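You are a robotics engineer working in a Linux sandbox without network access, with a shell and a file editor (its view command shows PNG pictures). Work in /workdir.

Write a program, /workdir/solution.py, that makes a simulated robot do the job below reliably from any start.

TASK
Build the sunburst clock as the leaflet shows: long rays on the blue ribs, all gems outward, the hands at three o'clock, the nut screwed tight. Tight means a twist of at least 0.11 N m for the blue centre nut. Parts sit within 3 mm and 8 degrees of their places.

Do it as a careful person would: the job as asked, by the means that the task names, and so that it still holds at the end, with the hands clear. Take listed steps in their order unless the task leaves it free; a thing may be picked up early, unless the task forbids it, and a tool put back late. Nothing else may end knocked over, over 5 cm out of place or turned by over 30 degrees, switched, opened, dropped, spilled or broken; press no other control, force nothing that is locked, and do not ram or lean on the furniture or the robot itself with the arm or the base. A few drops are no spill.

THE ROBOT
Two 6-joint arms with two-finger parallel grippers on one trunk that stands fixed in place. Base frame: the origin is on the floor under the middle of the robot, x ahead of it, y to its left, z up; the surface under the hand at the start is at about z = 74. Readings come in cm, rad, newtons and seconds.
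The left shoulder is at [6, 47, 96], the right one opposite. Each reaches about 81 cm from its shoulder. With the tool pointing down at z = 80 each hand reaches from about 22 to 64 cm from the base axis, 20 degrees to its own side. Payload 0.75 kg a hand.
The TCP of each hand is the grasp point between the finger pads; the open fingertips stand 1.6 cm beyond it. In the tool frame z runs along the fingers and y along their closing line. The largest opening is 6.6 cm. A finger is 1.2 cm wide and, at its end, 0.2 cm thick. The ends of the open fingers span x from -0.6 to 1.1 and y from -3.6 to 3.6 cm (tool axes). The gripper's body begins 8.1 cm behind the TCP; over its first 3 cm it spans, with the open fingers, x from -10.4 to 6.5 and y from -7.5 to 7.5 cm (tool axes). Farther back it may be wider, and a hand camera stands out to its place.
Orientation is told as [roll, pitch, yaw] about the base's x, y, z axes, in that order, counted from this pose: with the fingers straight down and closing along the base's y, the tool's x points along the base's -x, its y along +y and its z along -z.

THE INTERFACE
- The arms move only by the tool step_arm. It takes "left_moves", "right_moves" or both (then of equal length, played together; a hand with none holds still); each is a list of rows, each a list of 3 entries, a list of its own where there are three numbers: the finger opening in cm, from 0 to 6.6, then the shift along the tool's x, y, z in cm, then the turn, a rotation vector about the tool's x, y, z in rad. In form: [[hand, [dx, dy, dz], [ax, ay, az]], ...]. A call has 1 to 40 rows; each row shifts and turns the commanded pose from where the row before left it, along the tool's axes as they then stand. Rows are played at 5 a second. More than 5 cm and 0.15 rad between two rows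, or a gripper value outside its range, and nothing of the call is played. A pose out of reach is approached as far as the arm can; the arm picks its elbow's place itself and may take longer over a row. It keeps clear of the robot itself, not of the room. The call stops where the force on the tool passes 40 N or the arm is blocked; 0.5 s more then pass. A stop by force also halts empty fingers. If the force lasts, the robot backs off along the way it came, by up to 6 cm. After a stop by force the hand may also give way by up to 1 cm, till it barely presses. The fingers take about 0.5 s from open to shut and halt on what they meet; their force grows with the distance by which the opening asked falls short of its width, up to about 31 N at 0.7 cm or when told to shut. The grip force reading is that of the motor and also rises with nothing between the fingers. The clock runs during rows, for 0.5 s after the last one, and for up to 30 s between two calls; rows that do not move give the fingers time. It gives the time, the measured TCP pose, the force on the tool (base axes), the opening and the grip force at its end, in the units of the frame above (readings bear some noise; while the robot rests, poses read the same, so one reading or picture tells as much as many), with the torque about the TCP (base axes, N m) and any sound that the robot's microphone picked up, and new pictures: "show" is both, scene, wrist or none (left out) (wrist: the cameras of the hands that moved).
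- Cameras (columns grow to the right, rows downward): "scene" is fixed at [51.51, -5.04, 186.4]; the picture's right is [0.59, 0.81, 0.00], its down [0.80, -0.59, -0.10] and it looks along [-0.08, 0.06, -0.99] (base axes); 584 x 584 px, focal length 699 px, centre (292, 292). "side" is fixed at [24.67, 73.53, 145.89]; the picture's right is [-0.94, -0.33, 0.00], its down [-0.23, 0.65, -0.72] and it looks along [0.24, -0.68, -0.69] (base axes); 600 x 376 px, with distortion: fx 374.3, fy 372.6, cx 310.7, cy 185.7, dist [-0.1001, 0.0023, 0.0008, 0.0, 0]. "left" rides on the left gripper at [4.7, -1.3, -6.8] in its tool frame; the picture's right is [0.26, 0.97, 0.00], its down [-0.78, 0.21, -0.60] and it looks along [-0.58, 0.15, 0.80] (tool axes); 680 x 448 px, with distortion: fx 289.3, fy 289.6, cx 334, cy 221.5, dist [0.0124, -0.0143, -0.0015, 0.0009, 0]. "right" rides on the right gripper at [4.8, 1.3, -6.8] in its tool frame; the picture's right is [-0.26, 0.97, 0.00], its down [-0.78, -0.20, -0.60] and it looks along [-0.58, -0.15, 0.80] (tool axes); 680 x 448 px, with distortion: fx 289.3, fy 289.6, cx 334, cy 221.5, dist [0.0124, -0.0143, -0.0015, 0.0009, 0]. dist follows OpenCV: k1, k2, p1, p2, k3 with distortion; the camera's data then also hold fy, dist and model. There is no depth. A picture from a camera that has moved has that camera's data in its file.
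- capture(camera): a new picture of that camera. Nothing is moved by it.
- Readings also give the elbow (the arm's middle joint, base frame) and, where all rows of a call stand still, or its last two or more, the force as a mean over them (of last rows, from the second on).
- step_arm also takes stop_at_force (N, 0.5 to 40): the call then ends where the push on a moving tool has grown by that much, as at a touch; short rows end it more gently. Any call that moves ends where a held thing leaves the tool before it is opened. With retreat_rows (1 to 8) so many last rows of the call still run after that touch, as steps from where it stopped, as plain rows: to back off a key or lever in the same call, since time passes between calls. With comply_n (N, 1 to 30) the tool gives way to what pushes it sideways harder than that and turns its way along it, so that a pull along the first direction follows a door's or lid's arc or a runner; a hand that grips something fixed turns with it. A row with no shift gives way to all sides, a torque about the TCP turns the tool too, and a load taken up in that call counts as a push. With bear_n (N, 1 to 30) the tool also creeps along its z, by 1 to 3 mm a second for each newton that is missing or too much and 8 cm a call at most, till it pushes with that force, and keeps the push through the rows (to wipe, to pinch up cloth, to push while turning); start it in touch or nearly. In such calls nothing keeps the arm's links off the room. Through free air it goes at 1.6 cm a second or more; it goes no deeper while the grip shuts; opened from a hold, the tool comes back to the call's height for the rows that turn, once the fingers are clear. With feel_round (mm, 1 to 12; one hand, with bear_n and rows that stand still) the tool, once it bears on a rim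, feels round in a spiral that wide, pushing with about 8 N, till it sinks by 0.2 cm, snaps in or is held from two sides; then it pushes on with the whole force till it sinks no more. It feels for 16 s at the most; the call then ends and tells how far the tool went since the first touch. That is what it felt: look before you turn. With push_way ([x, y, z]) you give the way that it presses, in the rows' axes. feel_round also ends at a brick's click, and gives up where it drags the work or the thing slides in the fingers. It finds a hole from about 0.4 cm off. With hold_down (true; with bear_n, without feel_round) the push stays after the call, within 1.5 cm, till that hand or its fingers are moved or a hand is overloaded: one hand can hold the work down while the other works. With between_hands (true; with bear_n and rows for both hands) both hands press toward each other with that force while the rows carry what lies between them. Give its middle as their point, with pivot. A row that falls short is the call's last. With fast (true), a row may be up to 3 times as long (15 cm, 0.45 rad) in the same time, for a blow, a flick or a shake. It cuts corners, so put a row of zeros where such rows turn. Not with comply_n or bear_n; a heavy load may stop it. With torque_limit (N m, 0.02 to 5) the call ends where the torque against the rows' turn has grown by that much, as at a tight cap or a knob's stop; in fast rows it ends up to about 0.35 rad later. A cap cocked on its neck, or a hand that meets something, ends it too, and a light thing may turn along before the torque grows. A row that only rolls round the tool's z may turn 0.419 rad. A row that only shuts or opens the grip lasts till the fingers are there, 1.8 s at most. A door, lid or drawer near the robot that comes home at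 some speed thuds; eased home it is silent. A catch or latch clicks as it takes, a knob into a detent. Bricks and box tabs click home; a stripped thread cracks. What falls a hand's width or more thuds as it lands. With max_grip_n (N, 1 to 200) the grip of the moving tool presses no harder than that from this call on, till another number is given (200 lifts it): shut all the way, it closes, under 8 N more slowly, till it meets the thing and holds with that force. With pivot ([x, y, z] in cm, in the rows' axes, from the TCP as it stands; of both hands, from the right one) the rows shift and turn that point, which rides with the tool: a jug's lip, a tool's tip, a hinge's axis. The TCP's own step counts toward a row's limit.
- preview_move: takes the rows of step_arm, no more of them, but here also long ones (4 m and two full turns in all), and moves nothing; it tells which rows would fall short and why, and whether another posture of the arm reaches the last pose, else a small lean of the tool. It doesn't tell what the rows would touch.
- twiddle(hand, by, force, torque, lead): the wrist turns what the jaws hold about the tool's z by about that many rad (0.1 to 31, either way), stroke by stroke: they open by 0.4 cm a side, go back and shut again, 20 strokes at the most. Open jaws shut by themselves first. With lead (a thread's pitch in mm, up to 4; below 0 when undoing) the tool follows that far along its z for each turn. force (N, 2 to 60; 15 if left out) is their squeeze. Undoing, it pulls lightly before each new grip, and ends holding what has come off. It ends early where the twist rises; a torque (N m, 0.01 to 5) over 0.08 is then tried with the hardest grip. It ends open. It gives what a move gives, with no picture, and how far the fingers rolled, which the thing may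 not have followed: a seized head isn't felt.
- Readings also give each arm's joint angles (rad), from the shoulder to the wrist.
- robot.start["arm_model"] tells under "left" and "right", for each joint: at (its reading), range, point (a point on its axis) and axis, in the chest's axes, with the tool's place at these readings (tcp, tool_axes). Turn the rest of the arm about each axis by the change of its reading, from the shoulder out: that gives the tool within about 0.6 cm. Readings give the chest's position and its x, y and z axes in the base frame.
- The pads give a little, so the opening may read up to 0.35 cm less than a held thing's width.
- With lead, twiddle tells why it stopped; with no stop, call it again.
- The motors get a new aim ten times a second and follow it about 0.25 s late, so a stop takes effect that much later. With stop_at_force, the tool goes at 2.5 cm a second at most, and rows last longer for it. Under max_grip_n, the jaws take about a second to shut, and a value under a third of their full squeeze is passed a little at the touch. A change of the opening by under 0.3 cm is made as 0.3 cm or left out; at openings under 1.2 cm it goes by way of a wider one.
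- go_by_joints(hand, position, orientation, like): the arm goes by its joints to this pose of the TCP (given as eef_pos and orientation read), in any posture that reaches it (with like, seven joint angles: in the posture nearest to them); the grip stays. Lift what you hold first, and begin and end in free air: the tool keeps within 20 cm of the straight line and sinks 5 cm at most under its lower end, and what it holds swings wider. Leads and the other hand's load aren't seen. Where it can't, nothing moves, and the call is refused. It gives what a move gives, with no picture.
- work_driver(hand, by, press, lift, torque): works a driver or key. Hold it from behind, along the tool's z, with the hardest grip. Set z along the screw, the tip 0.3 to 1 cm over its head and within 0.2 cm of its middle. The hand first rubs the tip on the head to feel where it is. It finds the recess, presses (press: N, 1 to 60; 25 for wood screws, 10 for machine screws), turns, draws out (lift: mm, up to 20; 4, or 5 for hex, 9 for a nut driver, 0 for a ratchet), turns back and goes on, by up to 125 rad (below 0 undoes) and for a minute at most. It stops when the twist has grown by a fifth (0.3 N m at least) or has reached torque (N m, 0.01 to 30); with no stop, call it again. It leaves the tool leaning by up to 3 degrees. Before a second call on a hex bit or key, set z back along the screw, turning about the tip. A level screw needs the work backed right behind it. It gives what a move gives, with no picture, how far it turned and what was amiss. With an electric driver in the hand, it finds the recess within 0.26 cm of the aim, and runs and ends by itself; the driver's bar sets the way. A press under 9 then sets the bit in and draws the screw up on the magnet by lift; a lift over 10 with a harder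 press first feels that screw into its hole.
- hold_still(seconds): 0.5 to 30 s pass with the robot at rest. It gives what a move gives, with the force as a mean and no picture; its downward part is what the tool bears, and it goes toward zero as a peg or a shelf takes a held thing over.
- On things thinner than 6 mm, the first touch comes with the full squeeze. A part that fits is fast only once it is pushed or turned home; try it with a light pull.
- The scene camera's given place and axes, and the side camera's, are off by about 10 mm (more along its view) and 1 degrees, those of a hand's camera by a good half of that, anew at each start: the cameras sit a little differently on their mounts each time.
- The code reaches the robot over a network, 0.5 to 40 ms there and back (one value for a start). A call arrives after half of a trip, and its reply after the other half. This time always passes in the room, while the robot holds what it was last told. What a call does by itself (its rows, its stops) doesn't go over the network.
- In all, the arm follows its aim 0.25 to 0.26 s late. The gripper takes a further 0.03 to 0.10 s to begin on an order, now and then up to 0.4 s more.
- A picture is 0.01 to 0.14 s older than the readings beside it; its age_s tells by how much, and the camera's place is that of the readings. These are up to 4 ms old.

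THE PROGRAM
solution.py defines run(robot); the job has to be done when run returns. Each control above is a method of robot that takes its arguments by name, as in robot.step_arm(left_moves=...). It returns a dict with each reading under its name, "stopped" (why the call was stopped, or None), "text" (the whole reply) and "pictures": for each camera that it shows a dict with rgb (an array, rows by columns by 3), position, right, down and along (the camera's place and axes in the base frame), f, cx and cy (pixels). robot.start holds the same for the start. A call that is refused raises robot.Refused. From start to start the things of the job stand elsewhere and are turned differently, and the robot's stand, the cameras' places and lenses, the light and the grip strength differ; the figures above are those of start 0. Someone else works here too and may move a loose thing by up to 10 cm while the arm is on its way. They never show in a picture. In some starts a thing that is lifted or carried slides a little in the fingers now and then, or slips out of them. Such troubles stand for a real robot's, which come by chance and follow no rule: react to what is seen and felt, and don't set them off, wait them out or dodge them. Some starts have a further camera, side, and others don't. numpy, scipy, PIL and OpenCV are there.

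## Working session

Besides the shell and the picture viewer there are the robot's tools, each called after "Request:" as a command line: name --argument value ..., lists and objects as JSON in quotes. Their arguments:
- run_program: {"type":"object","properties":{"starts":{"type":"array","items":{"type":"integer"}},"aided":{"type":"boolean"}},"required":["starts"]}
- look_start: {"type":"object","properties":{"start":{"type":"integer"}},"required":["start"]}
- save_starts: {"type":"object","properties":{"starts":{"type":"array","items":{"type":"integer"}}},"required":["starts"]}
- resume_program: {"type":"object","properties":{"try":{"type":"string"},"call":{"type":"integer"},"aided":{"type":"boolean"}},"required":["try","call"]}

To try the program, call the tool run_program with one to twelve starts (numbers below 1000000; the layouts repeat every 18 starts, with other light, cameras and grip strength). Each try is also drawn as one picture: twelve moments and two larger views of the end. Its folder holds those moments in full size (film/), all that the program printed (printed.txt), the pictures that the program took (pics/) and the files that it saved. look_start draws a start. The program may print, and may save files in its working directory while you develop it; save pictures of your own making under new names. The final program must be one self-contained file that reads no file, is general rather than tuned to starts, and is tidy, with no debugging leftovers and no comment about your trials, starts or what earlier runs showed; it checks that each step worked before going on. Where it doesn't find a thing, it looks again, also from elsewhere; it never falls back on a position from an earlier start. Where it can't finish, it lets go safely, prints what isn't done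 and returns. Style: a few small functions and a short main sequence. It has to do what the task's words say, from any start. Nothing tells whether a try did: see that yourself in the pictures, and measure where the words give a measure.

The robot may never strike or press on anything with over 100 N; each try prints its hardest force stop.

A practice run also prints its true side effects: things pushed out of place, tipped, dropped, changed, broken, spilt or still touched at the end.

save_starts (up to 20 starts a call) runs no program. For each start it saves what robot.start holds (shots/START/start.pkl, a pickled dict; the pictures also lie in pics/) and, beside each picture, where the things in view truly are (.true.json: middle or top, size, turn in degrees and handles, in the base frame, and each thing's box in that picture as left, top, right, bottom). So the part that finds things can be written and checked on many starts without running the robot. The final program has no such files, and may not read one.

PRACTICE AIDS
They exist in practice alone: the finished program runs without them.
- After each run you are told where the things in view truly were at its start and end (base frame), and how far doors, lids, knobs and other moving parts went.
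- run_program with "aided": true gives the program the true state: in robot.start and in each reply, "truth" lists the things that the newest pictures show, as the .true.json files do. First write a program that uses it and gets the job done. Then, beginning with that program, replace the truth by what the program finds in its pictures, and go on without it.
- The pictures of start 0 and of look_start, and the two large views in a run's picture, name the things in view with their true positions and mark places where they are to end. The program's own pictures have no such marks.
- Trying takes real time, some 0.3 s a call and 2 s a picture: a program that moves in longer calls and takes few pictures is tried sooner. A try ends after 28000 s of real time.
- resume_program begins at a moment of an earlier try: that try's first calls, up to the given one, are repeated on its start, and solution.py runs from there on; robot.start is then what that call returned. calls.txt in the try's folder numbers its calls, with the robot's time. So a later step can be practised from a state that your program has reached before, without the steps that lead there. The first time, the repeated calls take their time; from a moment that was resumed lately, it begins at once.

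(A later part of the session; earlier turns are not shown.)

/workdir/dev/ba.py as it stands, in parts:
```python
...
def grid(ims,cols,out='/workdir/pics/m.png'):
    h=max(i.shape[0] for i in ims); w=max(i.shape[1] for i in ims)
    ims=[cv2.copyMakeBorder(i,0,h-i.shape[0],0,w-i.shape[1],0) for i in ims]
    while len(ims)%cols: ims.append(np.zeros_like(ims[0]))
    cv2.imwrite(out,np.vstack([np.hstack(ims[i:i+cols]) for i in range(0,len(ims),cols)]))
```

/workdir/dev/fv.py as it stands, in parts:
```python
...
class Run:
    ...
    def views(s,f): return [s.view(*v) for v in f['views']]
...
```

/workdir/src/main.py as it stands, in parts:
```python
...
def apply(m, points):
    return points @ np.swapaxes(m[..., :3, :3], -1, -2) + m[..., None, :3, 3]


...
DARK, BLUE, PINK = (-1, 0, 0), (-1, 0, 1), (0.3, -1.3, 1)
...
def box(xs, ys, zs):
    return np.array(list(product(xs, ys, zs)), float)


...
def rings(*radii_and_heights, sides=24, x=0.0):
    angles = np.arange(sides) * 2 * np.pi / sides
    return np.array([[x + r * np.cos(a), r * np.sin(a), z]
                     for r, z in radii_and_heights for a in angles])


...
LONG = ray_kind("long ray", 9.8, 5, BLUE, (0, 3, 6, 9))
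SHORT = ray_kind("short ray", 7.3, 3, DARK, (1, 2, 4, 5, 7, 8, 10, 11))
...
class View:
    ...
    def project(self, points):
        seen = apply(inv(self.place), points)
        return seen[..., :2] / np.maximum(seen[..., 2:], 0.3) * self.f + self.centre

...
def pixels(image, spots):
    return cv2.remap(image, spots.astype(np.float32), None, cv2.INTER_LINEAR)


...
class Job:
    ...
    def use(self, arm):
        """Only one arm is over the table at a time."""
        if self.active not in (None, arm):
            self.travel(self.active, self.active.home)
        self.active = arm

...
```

```bash
cd /workdir; grep -v "fit measure\|  turn " runs/019_start25/trace.txt | awk '{n=substr($1,2)+0} n>=36 && n<=143' | cut -c1-190; tail -5 runs/019_start25/printed.txt | cut -c1-600
```

```text
[37 104s]       fit gem_showing gem 1 sup 0.55 sc 24 at [50.28 15.38 75.6 ] moved [ 0.  0. -0. -0.  0.  0.]
[37 104s]       fit gem_showing gem 1 sup 0.25 sc 1 at [50.32 15.38 75.61] moved [ 0.02  0.    0.01 -0.03  0.01  0.02]
[37 104s]       fit gem_showing gem 1 sup 0.25 sc 1 at [50.33 15.38 75.6 ] moved [ 0.04  0.   -0.    0.14  0.03 -0.02]
[37 104s]       fit gem_showing gem 1 sup 0.55 sc 24 at [50.26 15.37 75.57] moved [ 0.  0.  0. -0.  0. -0.]
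[37 104s]       fit gem_showing gem 1 sup 0.60 sc 27 at [49.1  15.32 75.64] moved [ 0.03  0.01  0.01  0.04 -0.11  0.19]
[37 104s]       fit gem_showing gem 1 sup 0.00 sc -8 at [49.14 15.33 75.62] moved [ 0.  0.  0. -0.  0.  0.]
[37 104s]       fit gem_showing gem 1 sup 0.00 sc -10 at [51.41 15.43 75.6 ] moved [-0.08 -0.   -0.02  0.03 -0.06 -0.02]
[37 104s]       fit gem_showing gem 1 sup 0.00 sc -7 at [51.47 15.43 75.62] moved [ 0.  0.  0. -0.  0. -0.]
[37 104s]    located long ray [  50.26   15.37   75.57    0.11    0.16 -177.76] tilt 0
[37 104s] route long ray [50.26 15.37 75.57] left grip [-1.04  0.    1.23] tilt 6 to [0.  9.1] None
[39 108s]       fit gem_showing gem 1 sup 0.60 sc 26 at [50.26 15.31 75.58] moved [-0.04  0.01 -0.   -0.06 -0.07 -0.04]
[39 108s]       fit gem_showing gem 1 sup 0.00 sc -5 at [50.13 15.3  75.58] moved [-0.15 -0.01 -0.01 -0.08 -0.03 -0.02]
[39 108s]       fit gem_showing gem 1 sup 0.05 sc -5 at [50.14 15.31 75.61] moved [-0.13 -0.    0.01  0.05  0.    0.09]
[39 108s]       fit gem_showing gem 1 sup 0.60 sc 26 at [50.24 15.31 75.58] moved [-0.01  0.02 -0.01  0.07 -0.01 -0.1 ]
[39 108s]       fit gem_showing gem 1 sup 0.60 sc 26 at [49.08 15.28 75.66] moved [ 0.04  0.01  0.02  0.08 -0.04  0.04]
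[39 108s]       fit gem_showing gem 1 sup 0.25 sc 10 at [49.04 15.25 75.62] moved [-0.02 -0.02  0.    0.03 -0.11 -0.09]
[39 108s]       fit gem_showing gem 1 sup 0.00 sc -10 at [51.48 15.36 75.63] moved [-0.01 -0.02  0.    0.02  0.04  0.02]
[39 108s]       fit gem_showing gem 1 sup 0.00 sc -7 at [51.46 15.38 75.66] moved [-0.  0.  0.  0. -0. -0.]
[39 108s]    located long ray [  50.22   15.32   75.58    0.01    0.11 -177.7 ] tilt 0
[39 108s]       fit gem_showing gem 1 sup 0.60 sc 26 at [50.28 15.32 75.58] moved [-0.06  0.01 -0.    0.05 -0.1   0.05]
[39 108s] route long ray [50.22 15.32 75.58] left grip [-1.04  0.    1.23] tilt 6 to [0.  9.1] None
[41 114s]    located long ray [  50.26   15.29   75.54    0.4     0.28 -177.79] tilt 0
[42 115s]       glide left [51.29 15.33 77.47] err mm [ 0.02 -0.22  0.66] deg [-0.21  0.02  0.03] lag [ 0.56 -2.1   1.16] F [-0.7, 1.3, 2.7]
[43 116s]       glide left [51.29 15.33 76.77] err mm [-0.71 -0.23  0.56] deg [-0.13  0.16  0.03] lag [-0.15 -2.34  1.71] F [-0.2, 0.7, 3.2]
[44 118s]    grip 0 1.2 [51.24 15.35 76.8 ]
[47 128s]       fit look_at_held held 1 sup 0.70 sc 336 at [43.4   1.37 80.78] moved [-0.18  0.03  0.08 -0.08  0.54 -0.25]
[47 128s]       fit look_at_held held 1 sup 0.72 sc 348 at [43.38  1.42 80.68] moved [-0.24  0.05  0.18 -0.42 -0.22 -0.24]
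[47 128s]       fit follow_clock clock 1 sup 0.61 sc 191 at [43.29 -6.5  77.19] moved [-0.06 -0.08  0.03  0.02  0.    0.41]
[48 130s]       glide left [43.32  1.43 80.91] err mm [-0.95  2.51 -5.94] deg [ 0.21  0.53 -0.14] lag [-0.85  2.16 -1.08] F [-8.5, 9.6, 1.7]
[49 130s]       glide left [43.32  1.43 80.31] err mm [-0.13 -1.22  0.77] deg [ 0.09  0.05 -0.19] lag [-0.98  0.94 -0.32] F [-8.0, 10.0, 0.7]
[50 133s]       stage goal 0.40 err mm [ 2.34 -3.13] h 0.57 F [11.7, -12.6, -2.1]
[51 136s]       stage goal -0.23 err mm [ 3.69 -4.3 ] h 0.49 F [9.4, -10.3, 1.4]
[52 139s]       stage goal -0.31 err mm [ 3.88 -3.88] h 0.48 F [11.1, -12.3, -0.2]
[53 142s]       stage goal -0.32 err mm [-0.01 -4.23] h 0.46 F [-8.5, 9.5, 5.6]
[54 146s]       stage goal -0.34 err mm [ 2.79 -4.85] h 0.49 F [10.5, -11.4, 1.7]
[54 146s]    lower 0.49 span 57.5
[56 148s]       fit look_at_held held 1 sup 0.73 sc 340 at [43.35  1.24 80.63] moved [-0.2   0.03  0.13  0.02  0.25 -0.24]
[56 148s]       fit look_at_held held 1 sup 0.72 sc 347 at [43.33  1.29 80.54] moved [-0.26  0.05  0.21 -0.78 -0.34 -0.3 ]
[56 148s]       fit follow_clock clock 1 sup 0.59 sc 191 at [43.26 -6.5  77.2 ] moved [-0.03 -0.01  0.03 -0.02  0.02 -0.06]
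[57 150s]       glide left [43.31  1.41 80.95] err mm [ 0.63  0.76 -1.26] deg [ 0.61  0.03 -0.12] lag [1.2  1.44 1.5 ] F [-4.5, 6.3, 2.0]
[58 150s]       glide left [43.31  1.41 80.35] err mm [ 0.9  -0.85 -0.95] deg [-0.55  0.01  0.03] lag [2.09 0.61 0.53] F [5.1, -6.5, 0.4]
[59 154s]       stage goal 0.40 err mm [ 0.14 -0.45] h 0.41 F [4.7, -3.0, 3.7]
[60 157s]       stage goal -0.39 err mm [ 3.18 -2.45] h 0.43 F [8.9, -7.7, 4.6]
[61 160s]       stage goal -0.37 err mm [ 2.68 -2.14] h 0.43 F [9.5, -9.3, 2.6]
[62 163s]       stage goal -0.37 err mm [-1.72 -1.64] h -0.15 F [9.4, -10.1, -1.8]
[62 163s]    lower -0.15 span 57.5
[63 164s]    grip 2.3 2.3 [43.3   1.41 78.87]
[65 166s]       fit fit_next long ray 1 sup 0.93 sc 459 at [43.43  2.64 77.73] moved [ 0.05 -0.15 -0.01  0.17  2.72 -0.03]
[65 166s] BUILT long ray 1
[65 166s] NEXT long ray
[65 166s] route long ray [54.1  23.36 75.65] left grip [-0.92  0.    1.22] tilt 12 to [-9.1  0. ] None
[67 170s]       fit gem_showing gem 1 sup 0.65 sc 30 at [53.61 23.6  75.52] moved [-0.07  0.    0.01  0.03 -0.03 -0.04]
[67 170s]       fit gem_showing gem 1 sup 0.10 sc 7 at [53.45 23.6  75.53] moved [ 0.13 -0.    0.    0.01  0.02 -0.14]
[67 170s]       fit gem_showing gem 1 sup 0.65 sc 30 at [53.63 23.61 75.5 ] moved [-0.06  0.01  0.    0.05 -0.02 -0.02]
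[67 170s]       fit gem_showing gem 1 sup 0.15 sc 6 at [53.45 23.61 75.54] moved [ 0.15 -0.01  0.02 -0.16 -0.13  0.03]
[67 170s]       fit gem_showing gem 1 sup 0.65 sc 27 at [54.83 23.55 75.56] moved [-0.  0.  0.  0. -0. -0.]
[67 170s]       fit gem_showing gem 1 sup 0.25 sc -1 at [54.79 23.48 75.61] moved [-0.06  0.05 -0.02 -0.04  0.03  0.01]
[67 170s]       fit gem_showing gem 1 sup 0.20 sc -1 at [52.41 23.66 75.64] moved [-0.1   0.05  0.   -0.1   0.03 -0.01]
[67 170s]       fit gem_showing gem 1 sup 0.00 sc -11 at [52.45 23.61 75.59] moved [-0.02  0.    0.    0.04 -0.01  0.04]
[67 170s]    located long ray [53.69 23.6  75.5  -0.23  0.25 -1.57] tilt 0
[67 170s]       fit gem_showing gem 1 sup 0.65 sc 30 at [53.63 23.61 75.49] moved [-0.07  0.01 -0.    0.04 -0.02 -0.04]
[67 170s] route long ray [53.69 23.6  75.5 ] left grip [-0.92  0.    1.22] tilt 12 to [-9.1  0. ] None
[69 176s]    located long ray [53.68 23.6  75.48 -0.17  1.25 -1.35] tilt 1
[70 178s]       glide left [52.79 23.63 77.42] err mm [-4.15 -1.57 -5.1 ] deg [ 0.11  0.49 -0.25] lag [-3.17 -0.35 -0.25] F [-9.5, 4.3, 2.1]
[71 179s]       glide left [52.79 23.63 76.72] err mm [-0.45  0.6   0.51] deg [0.25 0.21 0.01] lag [-3.62  0.23  0.23] F [-10.4, 4.5, 2.0]
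[72 180s]    grip 0 1.2 [52.84 23.62 76.73]
[74 187s]       fit look_at_held held 1 sup 0.68 sc 405 at [35.66 -6.64 80.85] moved [-0.08  0.   -0.05  0.46  0.91  0.05]
[74 187s]       fit look_at_held held 1 sup 0.79 sc 404 at [35.67 -6.6  80.88] moved [-0.07 -0.04 -0.08  4.64  1.37  0.9 ]
[74 187s]       fit follow_clock clock 1 sup 0.67 sc 297 at [43.41 -6.6  77.2 ] moved [ 0.15 -0.1   0.03 -0.02 -0.06 -0.88]
[75 189s]       glide left [35.29 -6.45 80.75] err mm [3.59 1.49 0.06] deg [ 0.23 -0.28  0.59] lag [5.   0.04 3.92] F [1.3, -1.9, 2.4]
[76 190s]       glide left [35.29 -6.45 80.15] err mm [-1.72 -0.99  0.11] deg [ 0.2   0.13 -0.23] lag [ 3.29 -0.98  4.01] F [1.3, -1.8, 1.9]
[77 193s]       stage goal 0.40 err mm [-0.8  -1.27] h 0.19 F [-6.7, 12.5, 2.1]
[77 193s]    lower 0.19 span 59.1
[78 194s]    grip 2.3 2.3 [35.11 -6.41 79.07]
[80 196s]       fit fit_next long ray 1 sup 0.86 sc 462 at [34.2  -6.33 77.75] moved [ 0.12 -0.11  0.01 -0.18  1.99 -0.08]
[80 196s] BUILT long ray 2
[80 196s] NEXT long ray
[80 196s] route long ray [54.1  38.36 74.65] left grip [-1.17  0.    1.22] tilt 0 to [-0.  -9.1] [40.77 14.45 75.65  0.    0.   89.02]
[82 203s]       fit gem_showing gem 1 sup 0.35 sc 14 at [53.17 38.78 74.55] moved [ 0.19  0.02 -0.01 -0.08  0.03  0.18]
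[82 203s]       fit gem_showing gem 1 sup 0.30 sc 10 at [53.49 38.82 74.61] moved [ 0.13 -0.02  0.01  0.03  0.11  0.12]
[82 203s]       fit gem_showing gem 1 sup 0.25 sc 10 at [53.48 38.82 74.62] moved [ 0.11 -0.01 -0.   -0.09  0.18  0.01]
[82 203s]       fit gem_showing gem 1 sup 0.40 sc 14 at [53.16 38.8  74.56] moved [ 0.19  0.   -0.03  0.09 -0.02  0.05]
[82 203s]       fit gem_showing gem 1 sup 0.10 sc -7 at [54.27 39.   74.68] moved [-0.1   0.1   0.03  0.08 -0.12  0.27]
[82 203s]       fit gem_showing gem 1 sup 0.00 sc -8 at [54.42 38.92 74.64] moved [-0.  0.  0.  0.  0. -0.]
[82 203s]       fit gem_showing gem 1 sup 0.00 sc -7 at [54.41 38.9  74.64] moved [ 0. -0.  0.  0. -0. -0.]
[82 203s]       fit gem_showing gem 1 sup 0.00 sc -8 at [54.42 38.91 74.65] moved [ 0.  0.  0. -0. -0. -0.]
[82 203s]    located long ray [  53.36   38.83   74.56   -0.18   -0.16 -174.15] tilt 0
[82 203s]       fit gem_showing gem 1 sup 0.35 sc 14 at [53.16 38.79 74.56] moved [ 0.21  0.02 -0.01  0.07 -0.11  0.12]
[82 203s] route long ray [53.36 38.83 74.56] left grip [-1.17  0.    1.22] tilt 0 to [-0.  -9.1] [40.77 14.45 75.65  0.    0.   89.02]
[84 213s]    located long ray [  53.31   38.86   74.51   -0.3    -0.33 -173.65] tilt 0
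[85 215s]       glide left [54.48 38.99 76.42] err mm [-3.37 -2.37 -0.24] deg [-0.15  0.69 -0.37] lag [-3.51 -2.36  0.28] F [-5.7, 1.4, 4.9]
[86 216s]       glide left [54.48 38.99 75.72] err mm [-0.03 -2.72  6.58] deg [ 0.23  0.07 -0.15] lag [-3.53 -5.1   6.81] F [-10.9, 1.4, 13.8]
[87 217s]    grip 0 1.1 [54.62 38.73 76.13]
[90 228s]       glide left [40.75 13.15 77.97] err mm [-1.65  0.71 -1.45] deg [ 0.07  0.36 -0.13] lag [-1.68 -0.04  4.25] F [-1.7, 0.9, 2.5]
[91 229s]       glide left [40.75 13.15 77.17] err mm [-0.69  0.47  1.46] deg [0.09 0.07 0.26] lag [-2.4   0.43  5.71] F [-4.7, 5.2, 8.3]
[92 230s]    grip 2.3 2.3 [40.77 13.24 77.02]
[93 232s] PUT DOWN long ray [40.77 14.45 75.65]
[93 232s] NEXT long ray
[93 232s] route long ray [40.77 14.45 75.65] right grip [-3.34  0.    1.13] tilt 26 to [-0.  -9.1] None
[96 245s]       fit gem_showing gem 1 sup 0.35 sc 11 at [40.77 14.7  75.69] moved [ 0.18 -0.01 -0.01  0.14  0.    0.03]
[96 245s]       fit gem_showing gem 1 sup 0.25 sc 3 at [40.71 14.28 75.68] moved [ 0.21 -0.03  0.   -0.09 -0.01 -0.04]
[96 245s]       fit gem_showing gem 1 sup 0.35 sc 11 at [40.76 14.7  75.72] moved [ 0.18  0.    0.03 -0.01  0.   -0.09]
[96 245s]       fit gem_showing gem 1 sup 0.25 sc 4 at [40.71 14.31 75.7 ] moved [ 0.17 -0.03  0.01 -0.04  0.09 -0.15]
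[96 245s]       fit gem_showing gem 1 sup 0.00 sc -8 at [40.78 13.32 76.3 ] moved [-0.  0.  0. -0. -0.  0.]
[96 245s]       fit gem_showing gem 1 sup 0.00 sc -7 at [40.77 13.32 76.29] moved [-0. -0.  0. -0. -0. -0.]
[96 245s]       fit gem_showing gem 1 sup 0.00 sc -9 at [40.75 15.74 75.67] moved [0. 0. 0. 0. 0. 0.]
[96 245s]       fit gem_showing gem 1 sup 0.00 sc -5 at [40.75 15.76 75.64] moved [ 0.  0.  0. -0. -0.  0.]
[96 245s]    located long ray [40.76 14.52 75.69 -0.18 -0.08 89.86] tilt 0
[96 245s]       fit gem_showing gem 1 sup 0.30 sc 11 at [40.76 14.71 75.68] moved [ 0.19  0.   -0.01 -0.05  0.03  0.02]
[96 245s] route long ray [40.76 14.52 75.69] right grip [-3.34  0.    1.13] tilt 26 to [-0.  -9.1] None
[98 251s]    located long ray [40.76 14.4  75.7  -0.32  0.1  89.84] tilt 0
[99 253s]       glide right [40.64 11.06 77.54] err mm [ 0.11 -0.45 -4.54] deg [-0.3  -0.1  -0.37] lag [ 1.56  1.16 -2.37] F [9.4, 14.3, -4.3]
[100 254s]       glide right [40.64 11.06 76.84] err mm [-0.14 -1.39 -1.44] deg [ 0.01  0.06 -0.05] lag [ 1.41 -0.21 -3.81] F [-1.7, -1.0, 0.5]
[101 256s]    grip 0 1.12 [40.62 10.91 76.77]
[103 263s]       fit look_at_held held 1 sup 0.81 sc 106 at [ 43.57 -12.63  80.73] moved [-0.14  0.   -0.02 -0.12 -1.2   0.85]
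[103 263s]       fit look_at_held held 1 sup 0.69 sc 112 at [ 43.74 -12.31  79.69] moved [-0.89 -0.16  0.78  1.08 -2.02  1.01]
[103 263s]       fit follow_clock clock 1 sup 0.74 sc 338 at [43.24 -6.53 77.12] moved [-0.17  0.07 -0.05  0.16 -0.15 -0.13]
[104 265s]       glide right [ 43.13 -12.25  80.64] err mm [-2.24 -0.78 -1.01] deg [ 0.08  0.09 -0.3 ] lag [0.36 2.03 2.45] F [1.1, 2.1, 0.9]
[105 266s]       glide right [ 43.13 -12.25  80.04] err mm [-1.04 -1.58 -1.49] deg [-0.3   0.33  0.11] lag [-0.7   0.46  0.96] F [-7.3, -8.5, 1.7]
[106 269s]       stage goal 0.40 err mm [ 2.06 -0.94] h 0.57 F [10.4, 11.8, -3.8]
[107 272s]       stage goal -0.23 err mm [-0.2 -3. ] h 0.54 F [8.6, 10.1, 1.7]
[108 276s]       stage goal -0.26 err mm [ 0.29 -2.42] h 0.59 F [6.2, 6.6, -1.2]
[109 278s]       stage goal -0.21 err mm [-0.24 -3.6 ] h 0.55 F [9.6, 12.0, -0.2]
[110 282s]       stage goal -0.25 err mm [ 0.24 -1.83] h 0.52 F [6.6, 8.5, 5.6]
[110 282s]    lower 0.52 span 57.6
[112 284s]       fit look_at_held held 1 sup 0.87 sc 125 at [ 43.21 -12.87  80.79] moved [-0.23 -0.    0.03  0.05 -1.14  0.9 ]
[112 284s]       fit look_at_held held 1 sup 0.58 sc 124 at [ 43.29 -12.78  80.38] moved [-0.49 -0.08  0.35  0.4  -6.93  0.03]
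[112 284s]       fit follow_clock clock 1 sup 0.80 sc 325 at [43.27 -6.54 77.1 ] moved [ 0.03 -0.01 -0.07  0.19 -0.21 -0.01]
[113 286s]       glide right [ 43.15 -12.32  80.72] err mm [1.3  1.3  1.63] deg [ 0.41 -0.27 -0.08] lag [2.19 1.84 6.1 ] F [0.4, 0.4, 0.9]
[114 287s]       glide right [ 43.15 -12.32  80.12] err mm [0.13 0.22 0.46] deg [0.04 0.13 0.15] lag [2.34 2.1  6.53] F [1.2, 2.0, 2.8]
[115 290s]       stage goal 0.40 err mm [2.51 0.07] h 0.46 F [-5.1, -5.9, 6.0]
[116 293s]       stage goal -0.34 err mm [ 0.15 -1.51] h 0.42 F [2.8, 5.0, 11.7]
[117 296s]       stage goal -0.38 err mm [-0.07 -1.62] h 0.43 F [7.7, 8.7, 5.1]
[118 299s]       stage goal -0.37 err mm [ 2.33 -2.02] h 0.42 F [-4.8, -3.2, 8.8]
[119 302s]       stage goal -0.38 err mm [-2.33 -3.09] h 0.38 F [7.8, 9.4, 5.7]
[119 302s]    lower 0.38 span 57.5
[121 305s]       fit look_at_held held 1 sup 0.89 sc 128 at [ 43.4  -12.86  80.88] moved [-0.18  0.01 -0.01 -0.08 -1.77  0.45]
[121 305s]       fit look_at_held held 1 sup 0.60 sc 118 at [ 43.49 -12.71  80.37] moved [-0.55 -0.08  0.38 -0.13 -7.57 -0.66]
[121 305s]       fit follow_clock clock 1 sup 0.80 sc 335 at [43.31 -6.54 77.07] moved [ 0.04  0.   -0.09  0.17 -0.15  0.06]
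[122 307s]       glide right [ 43.21 -12.28  80.66] err mm [-2.15  1.68 -0.41] deg [ 0.33 -0.22  0.14] lag [0.59 3.15 3.58] F [0.4, 0.0, 2.5]
[123 308s]       glide right [ 43.21 -12.28  80.06] err mm [-1.08 -1.59 -2.84] deg [-0.71  0.43 -0.32] lag [-0.46  1.59  0.72] F [-7.6, -9.4, 1.5]
[124 311s]       stage goal 0.40 err mm [ 1.95 -0.33] h 0.49 F [9.8, 11.4, 0.5]
[125 314s]       stage goal -0.31 err mm [ 0.66 -1.72] h 0.48 F [6.7, 9.0, 3.3]
[126 317s]       stage goal -0.32 err mm [ 1.22 -2.71] h 0.45 F [-7.4, -10.2, 9.5]
[127 320s]       stage goal -0.35 err mm [ 0.6  -3.88] h 0.49 F [8.7, 9.8, 2.7]
[128 323s]       stage goal -0.31 err mm [-0.03 -4.39] h 0.47 F [10.4, 12.5, 1.1]
[128 323s]    lower 0.47 span 57.7
[130 328s]       glide right [ 36.54 -21.42  77.41] err mm [-1.79  1.83  3.64] deg [ 0.13 -0.22  0.02] lag [2.16 4.41 3.92] F [0.8, 0.3, 2.2]
[131 329s]       glide right [ 36.54 -21.42  76.61] err mm [-0.27 -1.42  1.01] deg [-0.31 -0.13  0.26] lag [1.91 3.   4.91] F [-3.3, -1.4, 8.0]
[132 331s]    grip 2.3 2.3 [ 36.49 -21.62  76.59]
[133 332s] PUT DOWN long ray [ 40.03 -21.48  75.65]
[133 332s] NEXT long ray
[133 332s] route long ray [ 40.03 -21.48  75.65] right grip [-1.17  0.    1.22] tilt 0 to [-0.  -9.1] None
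[135 339s]       fit gem_showing gem 1 sup 0.10 sc -4 at [ 39.79 -21.75  75.7 ] moved [ 0.13  0.12  0.06 -0.16 -0.18  0.42]
[135 339s]       fit gem_showing gem 1 sup 0.00 sc -4 at [ 39.93 -21.64  75.64] moved [ 0.  0.  0.  0. -0.  0.]
[135 339s]       fit gem_showing gem 1 sup 0.00 sc -4 at [ 40.01 -21.64  75.64] moved [ 0.09  0.    0.01 -0.01 -0.12  0.1 ]
[135 339s]       fit gem_showing gem 1 sup 0.25 sc -5 at [ 39.75 -21.59  75.63] moved [ 0.18 -0.04 -0.02  0.13  0.2  -0.02]
[135 339s]       fit gem_showing gem 1 sup 0.00 sc -10 at [ 38.69 -21.59  75.65] moved [ 0.  0.  0. -0.  0. -0.]
[135 339s]       fit gem_showing gem 1 sup 0.00 sc -7 at [ 38.67 -21.6   75.64] moved [ 0. -0. -0.  0.  0. -0.]
[135 339s]       fit gem_showing gem 1 sup 0.00 sc -7 at [ 38.67 -21.6   75.62] moved [ 0.  0.  0. -0. -0.  0.]
[135 339s]       fit gem_showing gem 1 sup 0.00 sc -10 at [ 38.67 -21.58  75.65] moved [ 0. -0.  0. -0.  0.  0.]
[135 339s]    located long ray [ 39.93 -21.63  75.65  -0.06   0.21 178.37] tilt 0
[135 339s]       fit gem_showing gem 1 sup 0.25 sc -4 at [ 39.76 -21.6   75.63] moved [ 0.18 -0.02 -0.02 -0.08  0.06 -0.12]
[137 346s]    located long ray~ [ 39.93 -21.59  75.57  -0.16   0.14 178.55] tilt 0
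[137 346s]       fit gem_showing gem 1 sup 0.00 sc -5 at [ 39.91 -21.57  75.57] moved [ 0.02 -0.    0.02  0.04  0.   -0.07]
[137 346s]       fit gem_showing gem 1 sup 0.05 sc -2 at [ 39.81 -21.57  75.54] moved [-0.11  0.03  0.02  0.07 -0.06  0.11]
[137 346s] route long ray~ [ 39.93 -21.59  75.57] right grip [0.33 0.   1.5 ] tilt 0 to [-0.  -9.1] [ 32.59 -18.34  75.94 -32.89 -55.76 108.43]
[139 352s]    located long ray~ [ 39.94 -21.62  75.65  -0.05   0.03  -1.5 ] tilt 0
[140 353s]       glide right [ 40.27 -21.63  77.85] err mm [-2.96 -0.14 -3.13] deg [-0.49  0.53  0.33] lag [-1.46  0.31  1.9 ] F [-4.3, -3.8, 2.1]
[141 354s]       glide right [ 40.27 -21.63  77.15] err mm [-0.18 -0.33  0.43] deg [-0.23  0.22 -0.06] lag [-1.65 -0.02  2.32] F [-4.1, -1.8, 1.7]
[142 355s]    grip 0 1.1 [ 40.26 -21.65  77.17]
Stopped because a step fails again and again. Not done: fit the long ray, fit the long ray, fit the short ray, fit the short ray, fit the short ray, fit the short ray, fit the short ray, fit the short ray, fit the short ray, fit the short ray, fit the dial, fit the hour hand, fit the minute hand, fit the nut, tighten the nut
cpu 53 sim 392.5 calls 163
```

```bash
cd /workdir/dev; cat fv.py | head -70; grep "^\[82 \|^\[96 \|^\[135 \|^\[67 " ../runs/019_start25/trace.txt | grep "fit measure" | cut -c1-150
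```

```text
"""python3 fv.py RUN cols scale w h sel...   sel: n (call number; best fit there) or by=name filter"""
import sys; sys.path.insert(0,'/workdir/dev')
from t1 import *
def loadall(path):
    out=[]; f=open(path,'rb')
    while True:
        try: out.append(pickle.load(f))
        except EOFError: return out
class Run:
    def __init__(s,run):
        run=run if '/' in run else '/workdir/runs/'+run
        s.log=base.load(run); s.recs=loadall(run+'/fits.pkl'); s.fits=[r for r in s.recs if r['what']=='fit' and r['views'][-1][0]]
    def view(s,n,place,hidden):
        v=View(pic(s.log[n[0]]['reply']['pictures'][n[1]]),place)
        for h in hidden: v.hide(*h)
        return v
    def views(s,f): return [s.view(*v) for v in f['views']]
def montage(ims,cols,name='m'):
    while len(ims)%cols: ims.append(np.zeros_like(ims[0]))
    cv2.imwrite(f'/workdir/pics/{name}.png',np.vstack([np.hstack(ims[i:i+cols]) for i in range(0,len(ims),cols)]))
if __name__=='__main__':
    cols,sc,w,h=int(sys.argv[1]),float(sys.argv[2]),int(sys.argv[3]),int(sys.argv[4]); ims=[]
    for a in sys.argv[5:]:
        if '_start' in a: r=Run(a); continue
        if a.isdigit(): F=[max([f for f in r.fits if f['n']==int(a)],key=lambda f:f['score'])]
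        else: F=[f for f in r.fits if all(k in f['by']+' '+f['name'] for k in a.split(','))]
        for f in F: ims.append(overlay(r.views(f)[-1],f['shapes'],f['pose'],sc,(w,h),f"{f['n']} {f['by']} {f['support']:.2f}",gamma=1))
    montage(ims,cols)
[67 170s]       fit measure long ray 1 sup 1.00 sc 296 at [53.68 23.6  75.51] moved [ 0.18  0.04 -0.14 -0.26  0.33 -1.51]
[67 170s]       fit measure long ray 1 sup 0.92 sc 297 at [53.68 23.58 75.42] moved [ 0.18  0.02 -0.26 -4.03  4.16 -0.37]
[67 170s]       fit measure long ray 1 sup 0.79 sc 283 at [53.58 23.59 75.52] moved [-0.08 -0.04 -0.12  0.11  0.04 -1.68]
[67 170s]       fit measure long ray 1 sup 0.81 sc 291 at [53.64 23.67 75.23] moved [-0.13 -0.11 -0.45  0.9   1.84 -2.17]
[67 170s]       fit measure long ray 1 sup 1.00 sc 298 at [53.69 23.6  75.5 ] moved [ 0.19  0.04 -0.15 -0.23  0.25 -1.57]
[67 170s]       fit measure long ray 1 sup 0.94 sc 312 at [53.69 23.56 75.46] moved [ 0.19  0.01 -0.29 -4.56  5.04 -0.2 ]
[67 170s]       fit measure long ray 1 sup 0.79 sc 285 at [53.59 23.6  75.52] moved [-0.09 -0.04 -0.13  0.03 -0.04 -1.66]
[67 170s]       fit measure long ray 1 sup 0.84 sc 289 at [53.63 23.63 75.27] moved [-0.13 -0.07 -0.48  3.15  1.77 -2.19]
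[67 170s]       fit measure short ray 1 sup 0.92 sc 200 at [54.83 23.55 75.56] moved [ 0.13 -0.01 -0.08  0.02  0.05 -1.77]
[67 170s]       fit measure short ray 1 sup 0.93 sc 202 at [54.86 23.54 75.44] moved [ 0.16 -0.02 -0.24 -4.43  0.83 -1.58]
[67 170s]       fit measure short ray 1 sup 0.78 sc 204 at [54.73 23.53 75.63] moved [-0.03  0.03 -0.01  0.19  0.11 -1.29]
[67 170s]       fit measure short ray 1 sup 0.80 sc 200 at [54.88 23.58 75.25] moved [-0.18 -0.03 -0.43  4.73  7.13 -3.66]
[67 170s]       fit measure short ray 1 sup 0.78 sc 214 at [52.51 23.6  75.64] moved [ 0.2   0.04 -0.01  0.02  0.15 -1.64]
[67 170s]       fit measure short ray 1 sup 0.88 sc 215 at [52.42 23.47 75.84] moved [ 0.12 -0.09  0.09 -5.75  8.38  0.96]
[67 170s]       fit measure short ray 1 sup 0.80 sc 202 at [52.43 23.62 75.58] moved [-0.13 -0.06 -0.06 -0.09  0.04 -1.66]
[67 170s]       fit measure short ray 1 sup 0.80 sc 200 at [52.43 23.6  75.51] moved [-0.13 -0.05 -0.24  3.32 -0.53 -1.5 ]
[82 203s]       fit measure long ray 1 sup 0.79 sc 185 at [53.36 38.83 74.56] moved [-0.06 -0.06 -0.09  0.1  -0.13  0.85]
[82 203s]       fit measure long ray 1 sup 0.80 sc 177 at [53.37 38.77 74.53] moved [-0.07 -0.01 -0.15  6.4  -1.05  1.45]
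[82 203s]       fit measure long ray 1 sup 0.76 sc 159 at [53.37 38.82 74.61] moved [ 0.07  0.06 -0.04 -0.09  0.09  1.04]
[82 203s]       fit measure long ray 1 sup 0.88 sc 152 at [53.41 38.82 74.41] moved [ 0.11  0.05 -0.27 -6.91 -1.8   0.05]
[82 203s]       fit measure long ray 1 sup 0.70 sc 155 at [53.36 38.82 74.62] moved [ 0.07  0.06 -0.03 -0.21 -0.09  0.89]
[82 203s]       fit measure long ray 1 sup 0.85 sc 158 at [53.4  38.79 74.53] moved [ 0.1   0.02 -0.22 -7.09 -0.44  0.64]
[82 203s]       fit measure long ray 1 sup 0.82 sc 184 at [53.35 38.82 74.59] moved [-0.05 -0.06 -0.06  0.03 -0.13  0.88]
[82 203s]       fit measure long ray 1 sup 0.82 sc 172 at [53.37 38.77 74.51] moved [-0.07 -0.01 -0.24  7.13 -0.49  1.02]
[82 203s]       fit measure short ray 1 sup 0.57 sc 92 at [54.39 38.9  74.65] moved [ 0.27 -0.1   0.   -0.15 -0.02 -4.13]
[82 203s]       fit measure short ray 1 sup 0.66 sc 74 at [54.62 38.84 74.62] moved [ 0.49 -0.2  -0.06 -8.45  7.18 -1.61]
[82 203s]       fit measure short ray 1 sup 0.55 sc 105 at [54.42 38.92 74.64] moved [-0.31  0.1  -0.01  0.17  0.05 -4.1 ]
[82 203s]       fit measure short ray 1 sup 0.67 sc 107 at [54.46 38.86 74.59] moved [-0.34  0.15 -0.09  8.09  1.12 -4.74]
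[82 203s]       fit measure short ray 1 sup 0.65 sc 96 at [54.41 38.9  74.64] moved [ 0.12  0.13 -0.   -0.12 -0.05  0.86]
[82 203s]       fit measure short ray 1 sup 0.71 sc 88 at [54.41 38.83 74.58] moved [ 0.11  0.07 -0.17 -8.54 -0.51  0.57]
[82 203s]       fit measure short ray 1 sup 0.60 sc 104 at [54.42 38.91 74.65] moved [-0.13 -0.14  0.01  0.02 -0.07  0.96]
[82 203s]       fit measure short ray 1 sup 0.71 sc 115 at [54.43 38.85 74.57] moved [-0.14 -0.08 -0.18  8.36  4.23 -1.09]
[96 245s]       fit measure long ray 1 sup 0.64 sc 152 at [40.76 14.52 75.7 ] moved [ 0.07  0.01  0.05  0.04  0.04 -0.05]
[96 245s]       fit measure long ray 1 sup 0.69 sc 158 at [40.79 14.55 76.27] moved [ 0.11 -0.01  0.59  1.2   8.43  0.34]
[96 245s]       fit measure long ray 1 sup 0.57 sc 148 at [40.74 14.49 75.68] moved [-0.04 -0.03  0.03 -0.01  0.09 -0.57]
[96 245s]       fit measure long ray 1 sup 0.65 sc 161 at [40.79 14.5  76.29] moved [-0.05  0.01  0.61 -0.01 -8.19 -0.05]
[96 245s]       fit measure long ray 1 sup 0.62 sc 154 at [40.76 14.52 75.69] moved [ 0.07  0.01  0.04 -0.17  0.06 -0.14]
[96 245s]       fit measure long ray 1 sup 0.70 sc 161 at [40.79 14.54 76.33] moved [ 0.1  -0.02  0.58  0.41  8.55  0.26]
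[96 245s]       fit measure long ray 1 sup 0.56 sc 150 at [40.75 14.48 75.69] moved [-0.03 -0.03  0.04 -0.03 -0.06 -0.66]
[96 245s]       fit measure long ray 1 sup 0.59 sc 159 at [40.78 14.49 76.25] moved [-0.04  0.01  0.5   0.13 -7.54  0.09]
[96 245s]       fit measure short ray 1 sup 0.40 sc 70 at [40.74 13.28 75.68] moved [ -0.1   -0.42   0.03   0.     0.1  -10.31]
[96 245s]       fit measure short ray 1 sup 0.48 sc 81 at [40.78 13.32 76.3 ] moved [-0.14 -0.37  0.62 -1.62 -5.14 -9.72]
[96 245s]       fit measure short ray 1 sup 0.41 sc 74 at [40.76 13.24 75.68] moved [ 0.07  0.41  0.03  0.05  0.09 -9.95]
[96 245s]       fit measure short ray 1 sup 0.36 sc 83 at [40.77 13.32 76.29] moved [ 0.14  0.38  0.61  1.81  6.27 -8.56]
[96 245s]       fit measure short ray 1 sup 0.45 sc 92 at [40.75 15.74 75.67] moved [ 0.09  0.02  0.02  0.09  0.06 -0.61]
[96 245s]       fit measure short ray 1 sup 0.52 sc 93 at [40.77 15.87 76.08] moved [ 0.22  0.01  0.33  1.34 13.24  0.45]
[96 245s]       fit measure short ray 1 sup 0.55 sc 109 at [40.75 15.76 75.64] moved [-0.11 -0.02 -0.   -0.12  0.07 -0.78]
[96 245s]       fit measure short ray 1 sup 0.63 sc 108 at [40.76 15.83 76.11] moved [ -0.18  -0.02   0.36  -3.04 -12.39   0.2 ]
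[135 339s]       fit measure long ray 1 sup 0.77 sc 95 at [ 39.92 -21.63  75.64] moved [-0.1  -0.05 -0.01 -0.03  0.02 -1.6 ]
[135 339s]       fit measure long ray 1 sup 0.77 sc 91 at [ 40.02 -21.66  75.38] moved [-0.19 -0.02 -0.3  -4.24  3.02 -0.89]
[135 339s]       fit measure long ray 1 sup 0.72 sc 96 at [ 39.93 -21.64  75.64] moved [ 0.1   0.04 -0.01  0.   -0.05 -1.35]
[135 339s]       fit measure long ray 1 sup 0.74 sc 94 at [ 39.97 -21.64  75.51] moved [ 0.14  0.04 -0.17  2.64 -2.05 -0.8 ]
[135 339s]       fit measure long ray 1 sup 0.72 sc 90 at [ 39.92 -21.64  75.63] moved [ 0.09 -0.16 -0.02  0.18 -0.05 -1.5 ]
[135 339s]       fit measure long ray 1 sup 0.72 sc 92 at [ 39.94 -21.59  75.71] moved [ 0.11 -0.11 -0.04  3.26 -0.78 -1.22]
[135 339s]       fit measure long ray 1 sup 0.78 sc 104 at [ 39.93 -21.63  75.65] moved [-0.1   0.15 -0.    0.14  0.04 -1.63]
[135 339s]       fit measure long ray 1 sup 0.77 sc 98 at [ 39.97 -21.62  75.47] moved [-0.14  0.14 -0.28 -4.75  2.27 -1.08]
[135 339s]       fit measure short ray 1 sup 0.67 sc 77 at [ 38.69 -21.59  75.65] moved [ 0.13 -0.11 -0.    0.08  0.01 -6.07]
[135 339s]       fit measure short ray 1 sup 0.70 sc 78 at [ 38.82 -21.63  75.32] moved [ 0.01 -0.05 -0.36 -3.62  6.48 -4.17]
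[135 339s]       fit measure short ray 1 sup 0.68 sc 75 at [ 38.67 -21.6   75.64] moved [-0.15  0.1  -0.01  0.13 -0.08 -5.99]
[135 339s]       fit measure short ray 1 sup 0.69 sc 75 at [ 38.69 -21.65  75.39] moved [-0.13  0.04 -0.29  0.96  0.71 -6.19]
[135 339s]       fit measure short ray 1 sup 0.69 sc 81 at [ 38.67 -21.6   75.62] moved [ 0.04 -0.12 -0.03  0.09 -0.02 -1.05]
[135 339s]       fit measure short ray 1 sup 0.69 sc 78 at [ 38.6  -21.58  75.59] moved [-0.03 -0.1  -0.16  2.59  3.57 -2.31]
[135 339s]       fit measure short ray 1 sup 0.68 sc 78 at [ 38.67 -21.58  75.65] moved [-0.04  0.1   0.01  0.04 -0.04 -1.35]
[135 339s]       fit measure short ray 1 sup 0.67 sc 74 at [ 38.68 -21.61  75.41] moved [-0.05  0.13 -0.34 -3.65 -1.77 -1.73]
```

```bash
cd /workdir; cat runs/019_start*/trace.txt runs/018*/trace.txt | grep "   grip 0 " | awk '{print $5}' | sort -n | uniq -c | awk '{printf "%s:%s ", $2,$1}'
```

```text
0.0:1 0.83:1 1.1:2 1.11:1 1.12:1 1.18:1 1.2:58 1.21:14 1.22:5 1.26:1 1.71:1 1.87:1 1.98:1 2.03:2 2.04:1 2.05:6 2.06:2 2.07:1 2.08:5 2.09:2 2.1:3 2.11:1 2.12:1 2.13:4 2.14:10 2.16:16 2.17:5 2.18:7 2.19:3 2.2:4 2.21:12 2.22:9 2.23:16 2.24:4 2.25:5 2.26:11 2.27:3 2.28:9 2.29:15 2.3:11 2.31:25 2.32:2 2.33:3 2.34:3 3.02:1 3.04:7 3.06:2 
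```

```bash
cd /workdir/dev; grep -n "   grip 0 1\.1\|   grip 0 1\.26\|   grip 0 0\.\|   grip 0 1\.[789]" ../runs/01[89]*/trace.txt | cut -c1-120; python3 fv.py 2 2 330 200 019_start25 82 96 135 67
```

```text
../runs/018_start14/trace.txt:316:[280 640s]    grip 0 0.0 [ 54.34 -12.29  84.05]
../runs/018_start3/trace.txt:372:[337 730s]    grip 0 1.71 [50.17 -2.56 84.1 ]
../runs/018_start8/trace.txt:74:[62 140s]    grip 0 0.83 [ 54.93 -40.67  76.45]
../runs/018_start8/trace.txt:89:[73 163s]    grip 0 1.98 [ 56.26 -40.42  76.76]
../runs/018_start8/trace.txt:588:[533 1023s]    grip 0 1.87 [43.81  4.   83.38]
../runs/019_start18/trace.txt:354:[156 345s]    grip 0 1.11 [38.22  3.21 79.3 ]
../runs/019_start25/trace.txt:225:[87 217s]    grip 0 1.1 [54.62 38.73 76.13]
../runs/019_start25/trace.txt:264:[101 256s]    grip 0 1.12 [40.62 10.91 76.77]
../runs/019_start25/trace.txt:341:[142 355s]    grip 0 1.1 [ 40.26 -21.65  77.17]
../runs/019_start32/trace.txt:196:[86 221s]    grip 0 1.18 [43.1   2.01 76.98]
../runs/019_start32/trace.txt:888:[401 997s]    grip 0 1.26 [ 62.04 -15.99  78.7 ]
```

View /workdir/pics/m.png

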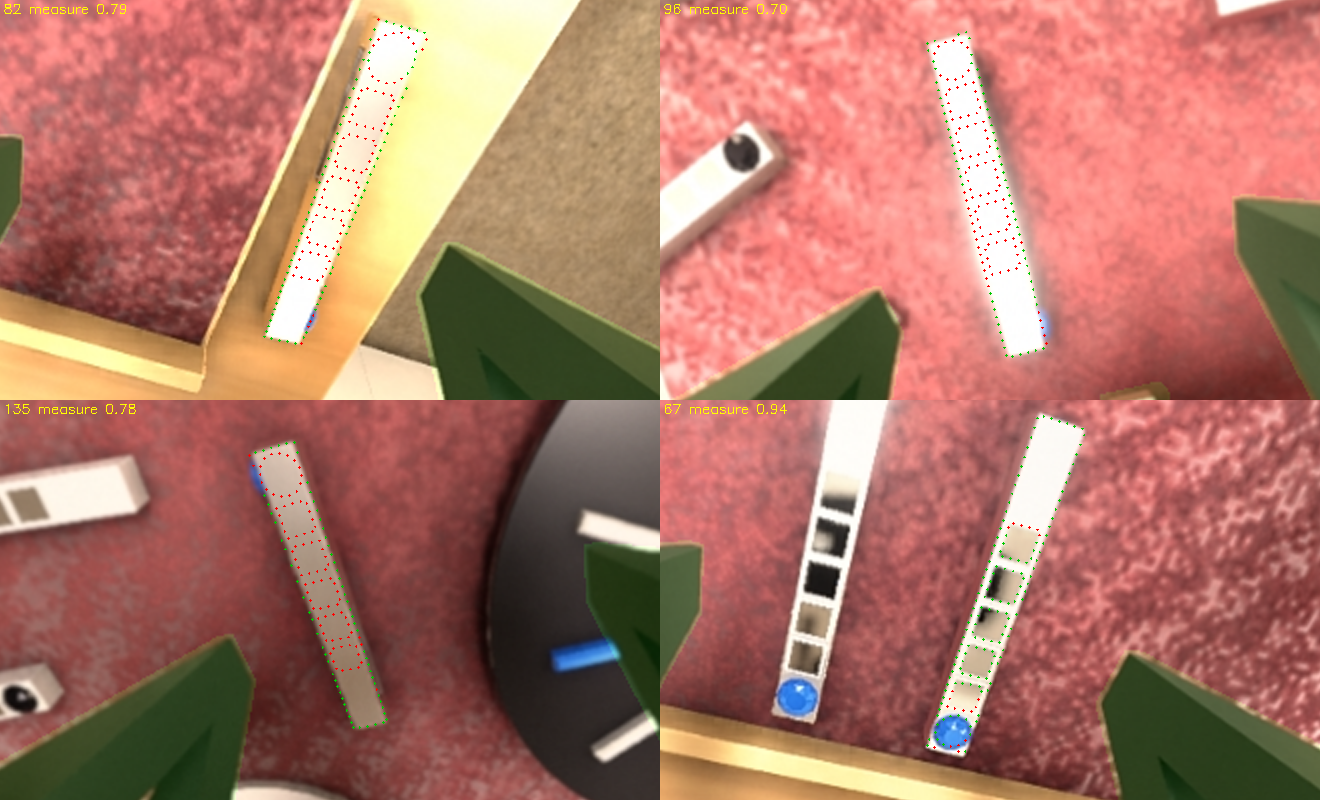

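```bash
cd /workdir/dev; cat t1.py; cat > /tmp/g1.py <<'EOF'
import sys; sys.path.insert(0,'/workdir/dev')
from fv import *
import glob
res=[]
for run in sorted(glob.glob('/workdir/runs/019*')+glob.glob('/workdir/runs/018*')):
    r=Run(run); last=None
    for f in r.fits:
        if f['by']!='gem_showing': continue
        key=(f['n'],)
        if key!=last: v=r.views(f)[0]; last=key
        ray=LONG if f['shapes'][0][1]==BLUE else SHORT
        x=f['shapes'][0][0][:,0].mean()
        gem=rings((0.15,0.85),(0.35,0.8),sides=12,x=x); rim=box((x-0.6,x+0.6),(-0.53,0.53),[0.58]); face=box(np.linspace(-x,x,15),(-0.45,0,0.45),[0.58])
        g,w=(pixels(v.image,v.project(apply(f['guess'],p))[None])[0] for p in (gem,face))
        white=np.quantile(w[:,:3],0.75,axis=0); rel=np.median(g[:,:3],0)/np.maximum(white,1)
        res.append((run[-11:],f['n'],ray.name,f['score'],rel,g[:,3].mean()))
pickle.dump(res,open('/tmp/g1.pkl','wb'))
import matplotlib; matplotlib.use('Agg'); import matplotlib.pyplot as plt
fig,ax=plt.subplots(1,2,figsize=(12,5))
for a,name in zip(ax,('long ray','short ray')):
    R=[x for x in res if x[2]==name]
    a.scatter([x[3] for x in R],[(x[4][2]-x[4][0]) if name[0]=='l' else 1-x[4].max() for x in R],s=6,c=[x[5] for x in R]); a.grid(); a.set_title(name)
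plt.savefig('/workdir/pics/m.png')
EOF
python3 /tmp/g1.py
```

```text
import sys,time,json,glob; sys.path.insert(0,'/workdir/dev')
import base, ba, pickle
exec(''.join(open(f'/workdir/src/{f}.py').read() for f in ('a_geom','b_vision','c_arm')))
class R: pass
def pic(p): return {**p,'rgb':base.img(p)[...,::-1]} if 'png' in p else p
def start(r): return {**r,'pictures':{k:pic(p) for k,p in r['pictures'].items()}}
def truth(s):
    th={}
    for f in sorted(glob.glob(f'/workdir/shots/{s%18}/pics/*.true.json')):
        for t in json.load(open(f))['things']: th[(t['name'],tuple(t['centre']))]=t
    return list(th.values())
NAME={'long ray':LONG,'short ray':SHORT,'clock dial':DIAL,'hour hand':HOUR,'minute hand':MINUTE,'blue centre nut':NUT}
if __name__=='__main__':
  for s in (0,3,4,12):
    log=base.load(f'/workdir/runs/005_start{s}'); rb=R(); rb.start=start(log[0]['reply'])
    for side in ('left','right'):
        a=Arm(rb,side); print(a.links,a.joints,rb.start[side+'_joint angles'],twist(a.forward(a.joints))[:3],rb.start[side+'_eef_pos'])
    p=pic(log[3]['reply']['pictures']['scene']); v=View(p,camera_place(p)); t=time.time()
    c=search(v,CLOCK,(46,0,77.3),(25,35),.25,np.radians(np.arange(-45,45,3))); print(time.time()-t,[(round(a,2),twist(b)[[0,1,5]]) for a,b in c[:3]])
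    f=fit([v],CLOCK,c[0][1],(.5,.5,2,.02,.02,.05),4); print(twist(f.pose),f.support,time.time()-t)
    for kind in ORDER:
        t=time.time(); c=search(v,kind.shapes,(c[0][1][0,3]*0+f.pose[0,3],f.pose[1,3],75-kind.bottom),(26,56),.25); T=[x for x in truth(s) if NAME[x['name']]==kind]
        out=[]
        for sc,m in c[:len(T)+4]:
            d=min(T,key=lambda x:norm(m[:2,3]-x['centre'][:2])); out.append(f"{sc:.2f}/{norm(m[:2,3]-d['centre'][:2]):.1f}/{(np.degrees(twist(m)[5])-d['yaw']+90)%360-180:.0f}")
        print(kind.name,round(time.time()-t,1),' '.join(out))
def overlay(v,shapes,frame,sc=1,crop=None,text='',gamma=.7):
    im=(255*(np.clip(v.image[...,2::-1],0,255)/255)**gamma).astype(np.uint8); im[...,1][v.image[...,3]<.5]+=np.minimum(30,255-im[...,1][v.image[...,3]<.5])
    im=cv2.resize(im,None,fx=sc,fy=sc,interpolation=cv2.INTER_CUBIC); o=Outline(v,shapes,frame,4)
    for s,k in zip(o.spots,o.on_edge()): cv2.circle(im,tuple(np.clip(np.round(((s+.5)*sc-.5)*16),-1e5,1e5).astype(int).tolist()),14,(0,200,0) if k else (0,0,255),-1,shift=4)
    if crop:
        H,W=v.image.shape[:2]; c=np.clip(np.round(v.project(frame[None,:3,3])[0]),[crop[0]//2,crop[1]//2],[W-crop[0]//2,H-crop[1]//2]).astype(int); im=im[int((c[1]-crop[1]//2)*sc):int((c[1]+crop[1]//2)*sc),int((c[0]-crop[0]//2)*sc):int((c[0]+crop[0]//2)*sc)].copy()
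    cv2.putText(im,text,(3,13),0,.45,(0,255,255),1); return imTraceback (most recent call last):
  File "/tmp/g1.py", line 18, in <module>
    import matplotlib; matplotlib.use('Agg'); import matplotlib.pyplot as plt
    ^^^^^^^^^^^^^^^^^
ModuleNotFoundError: No module named 'matplotlib'
```

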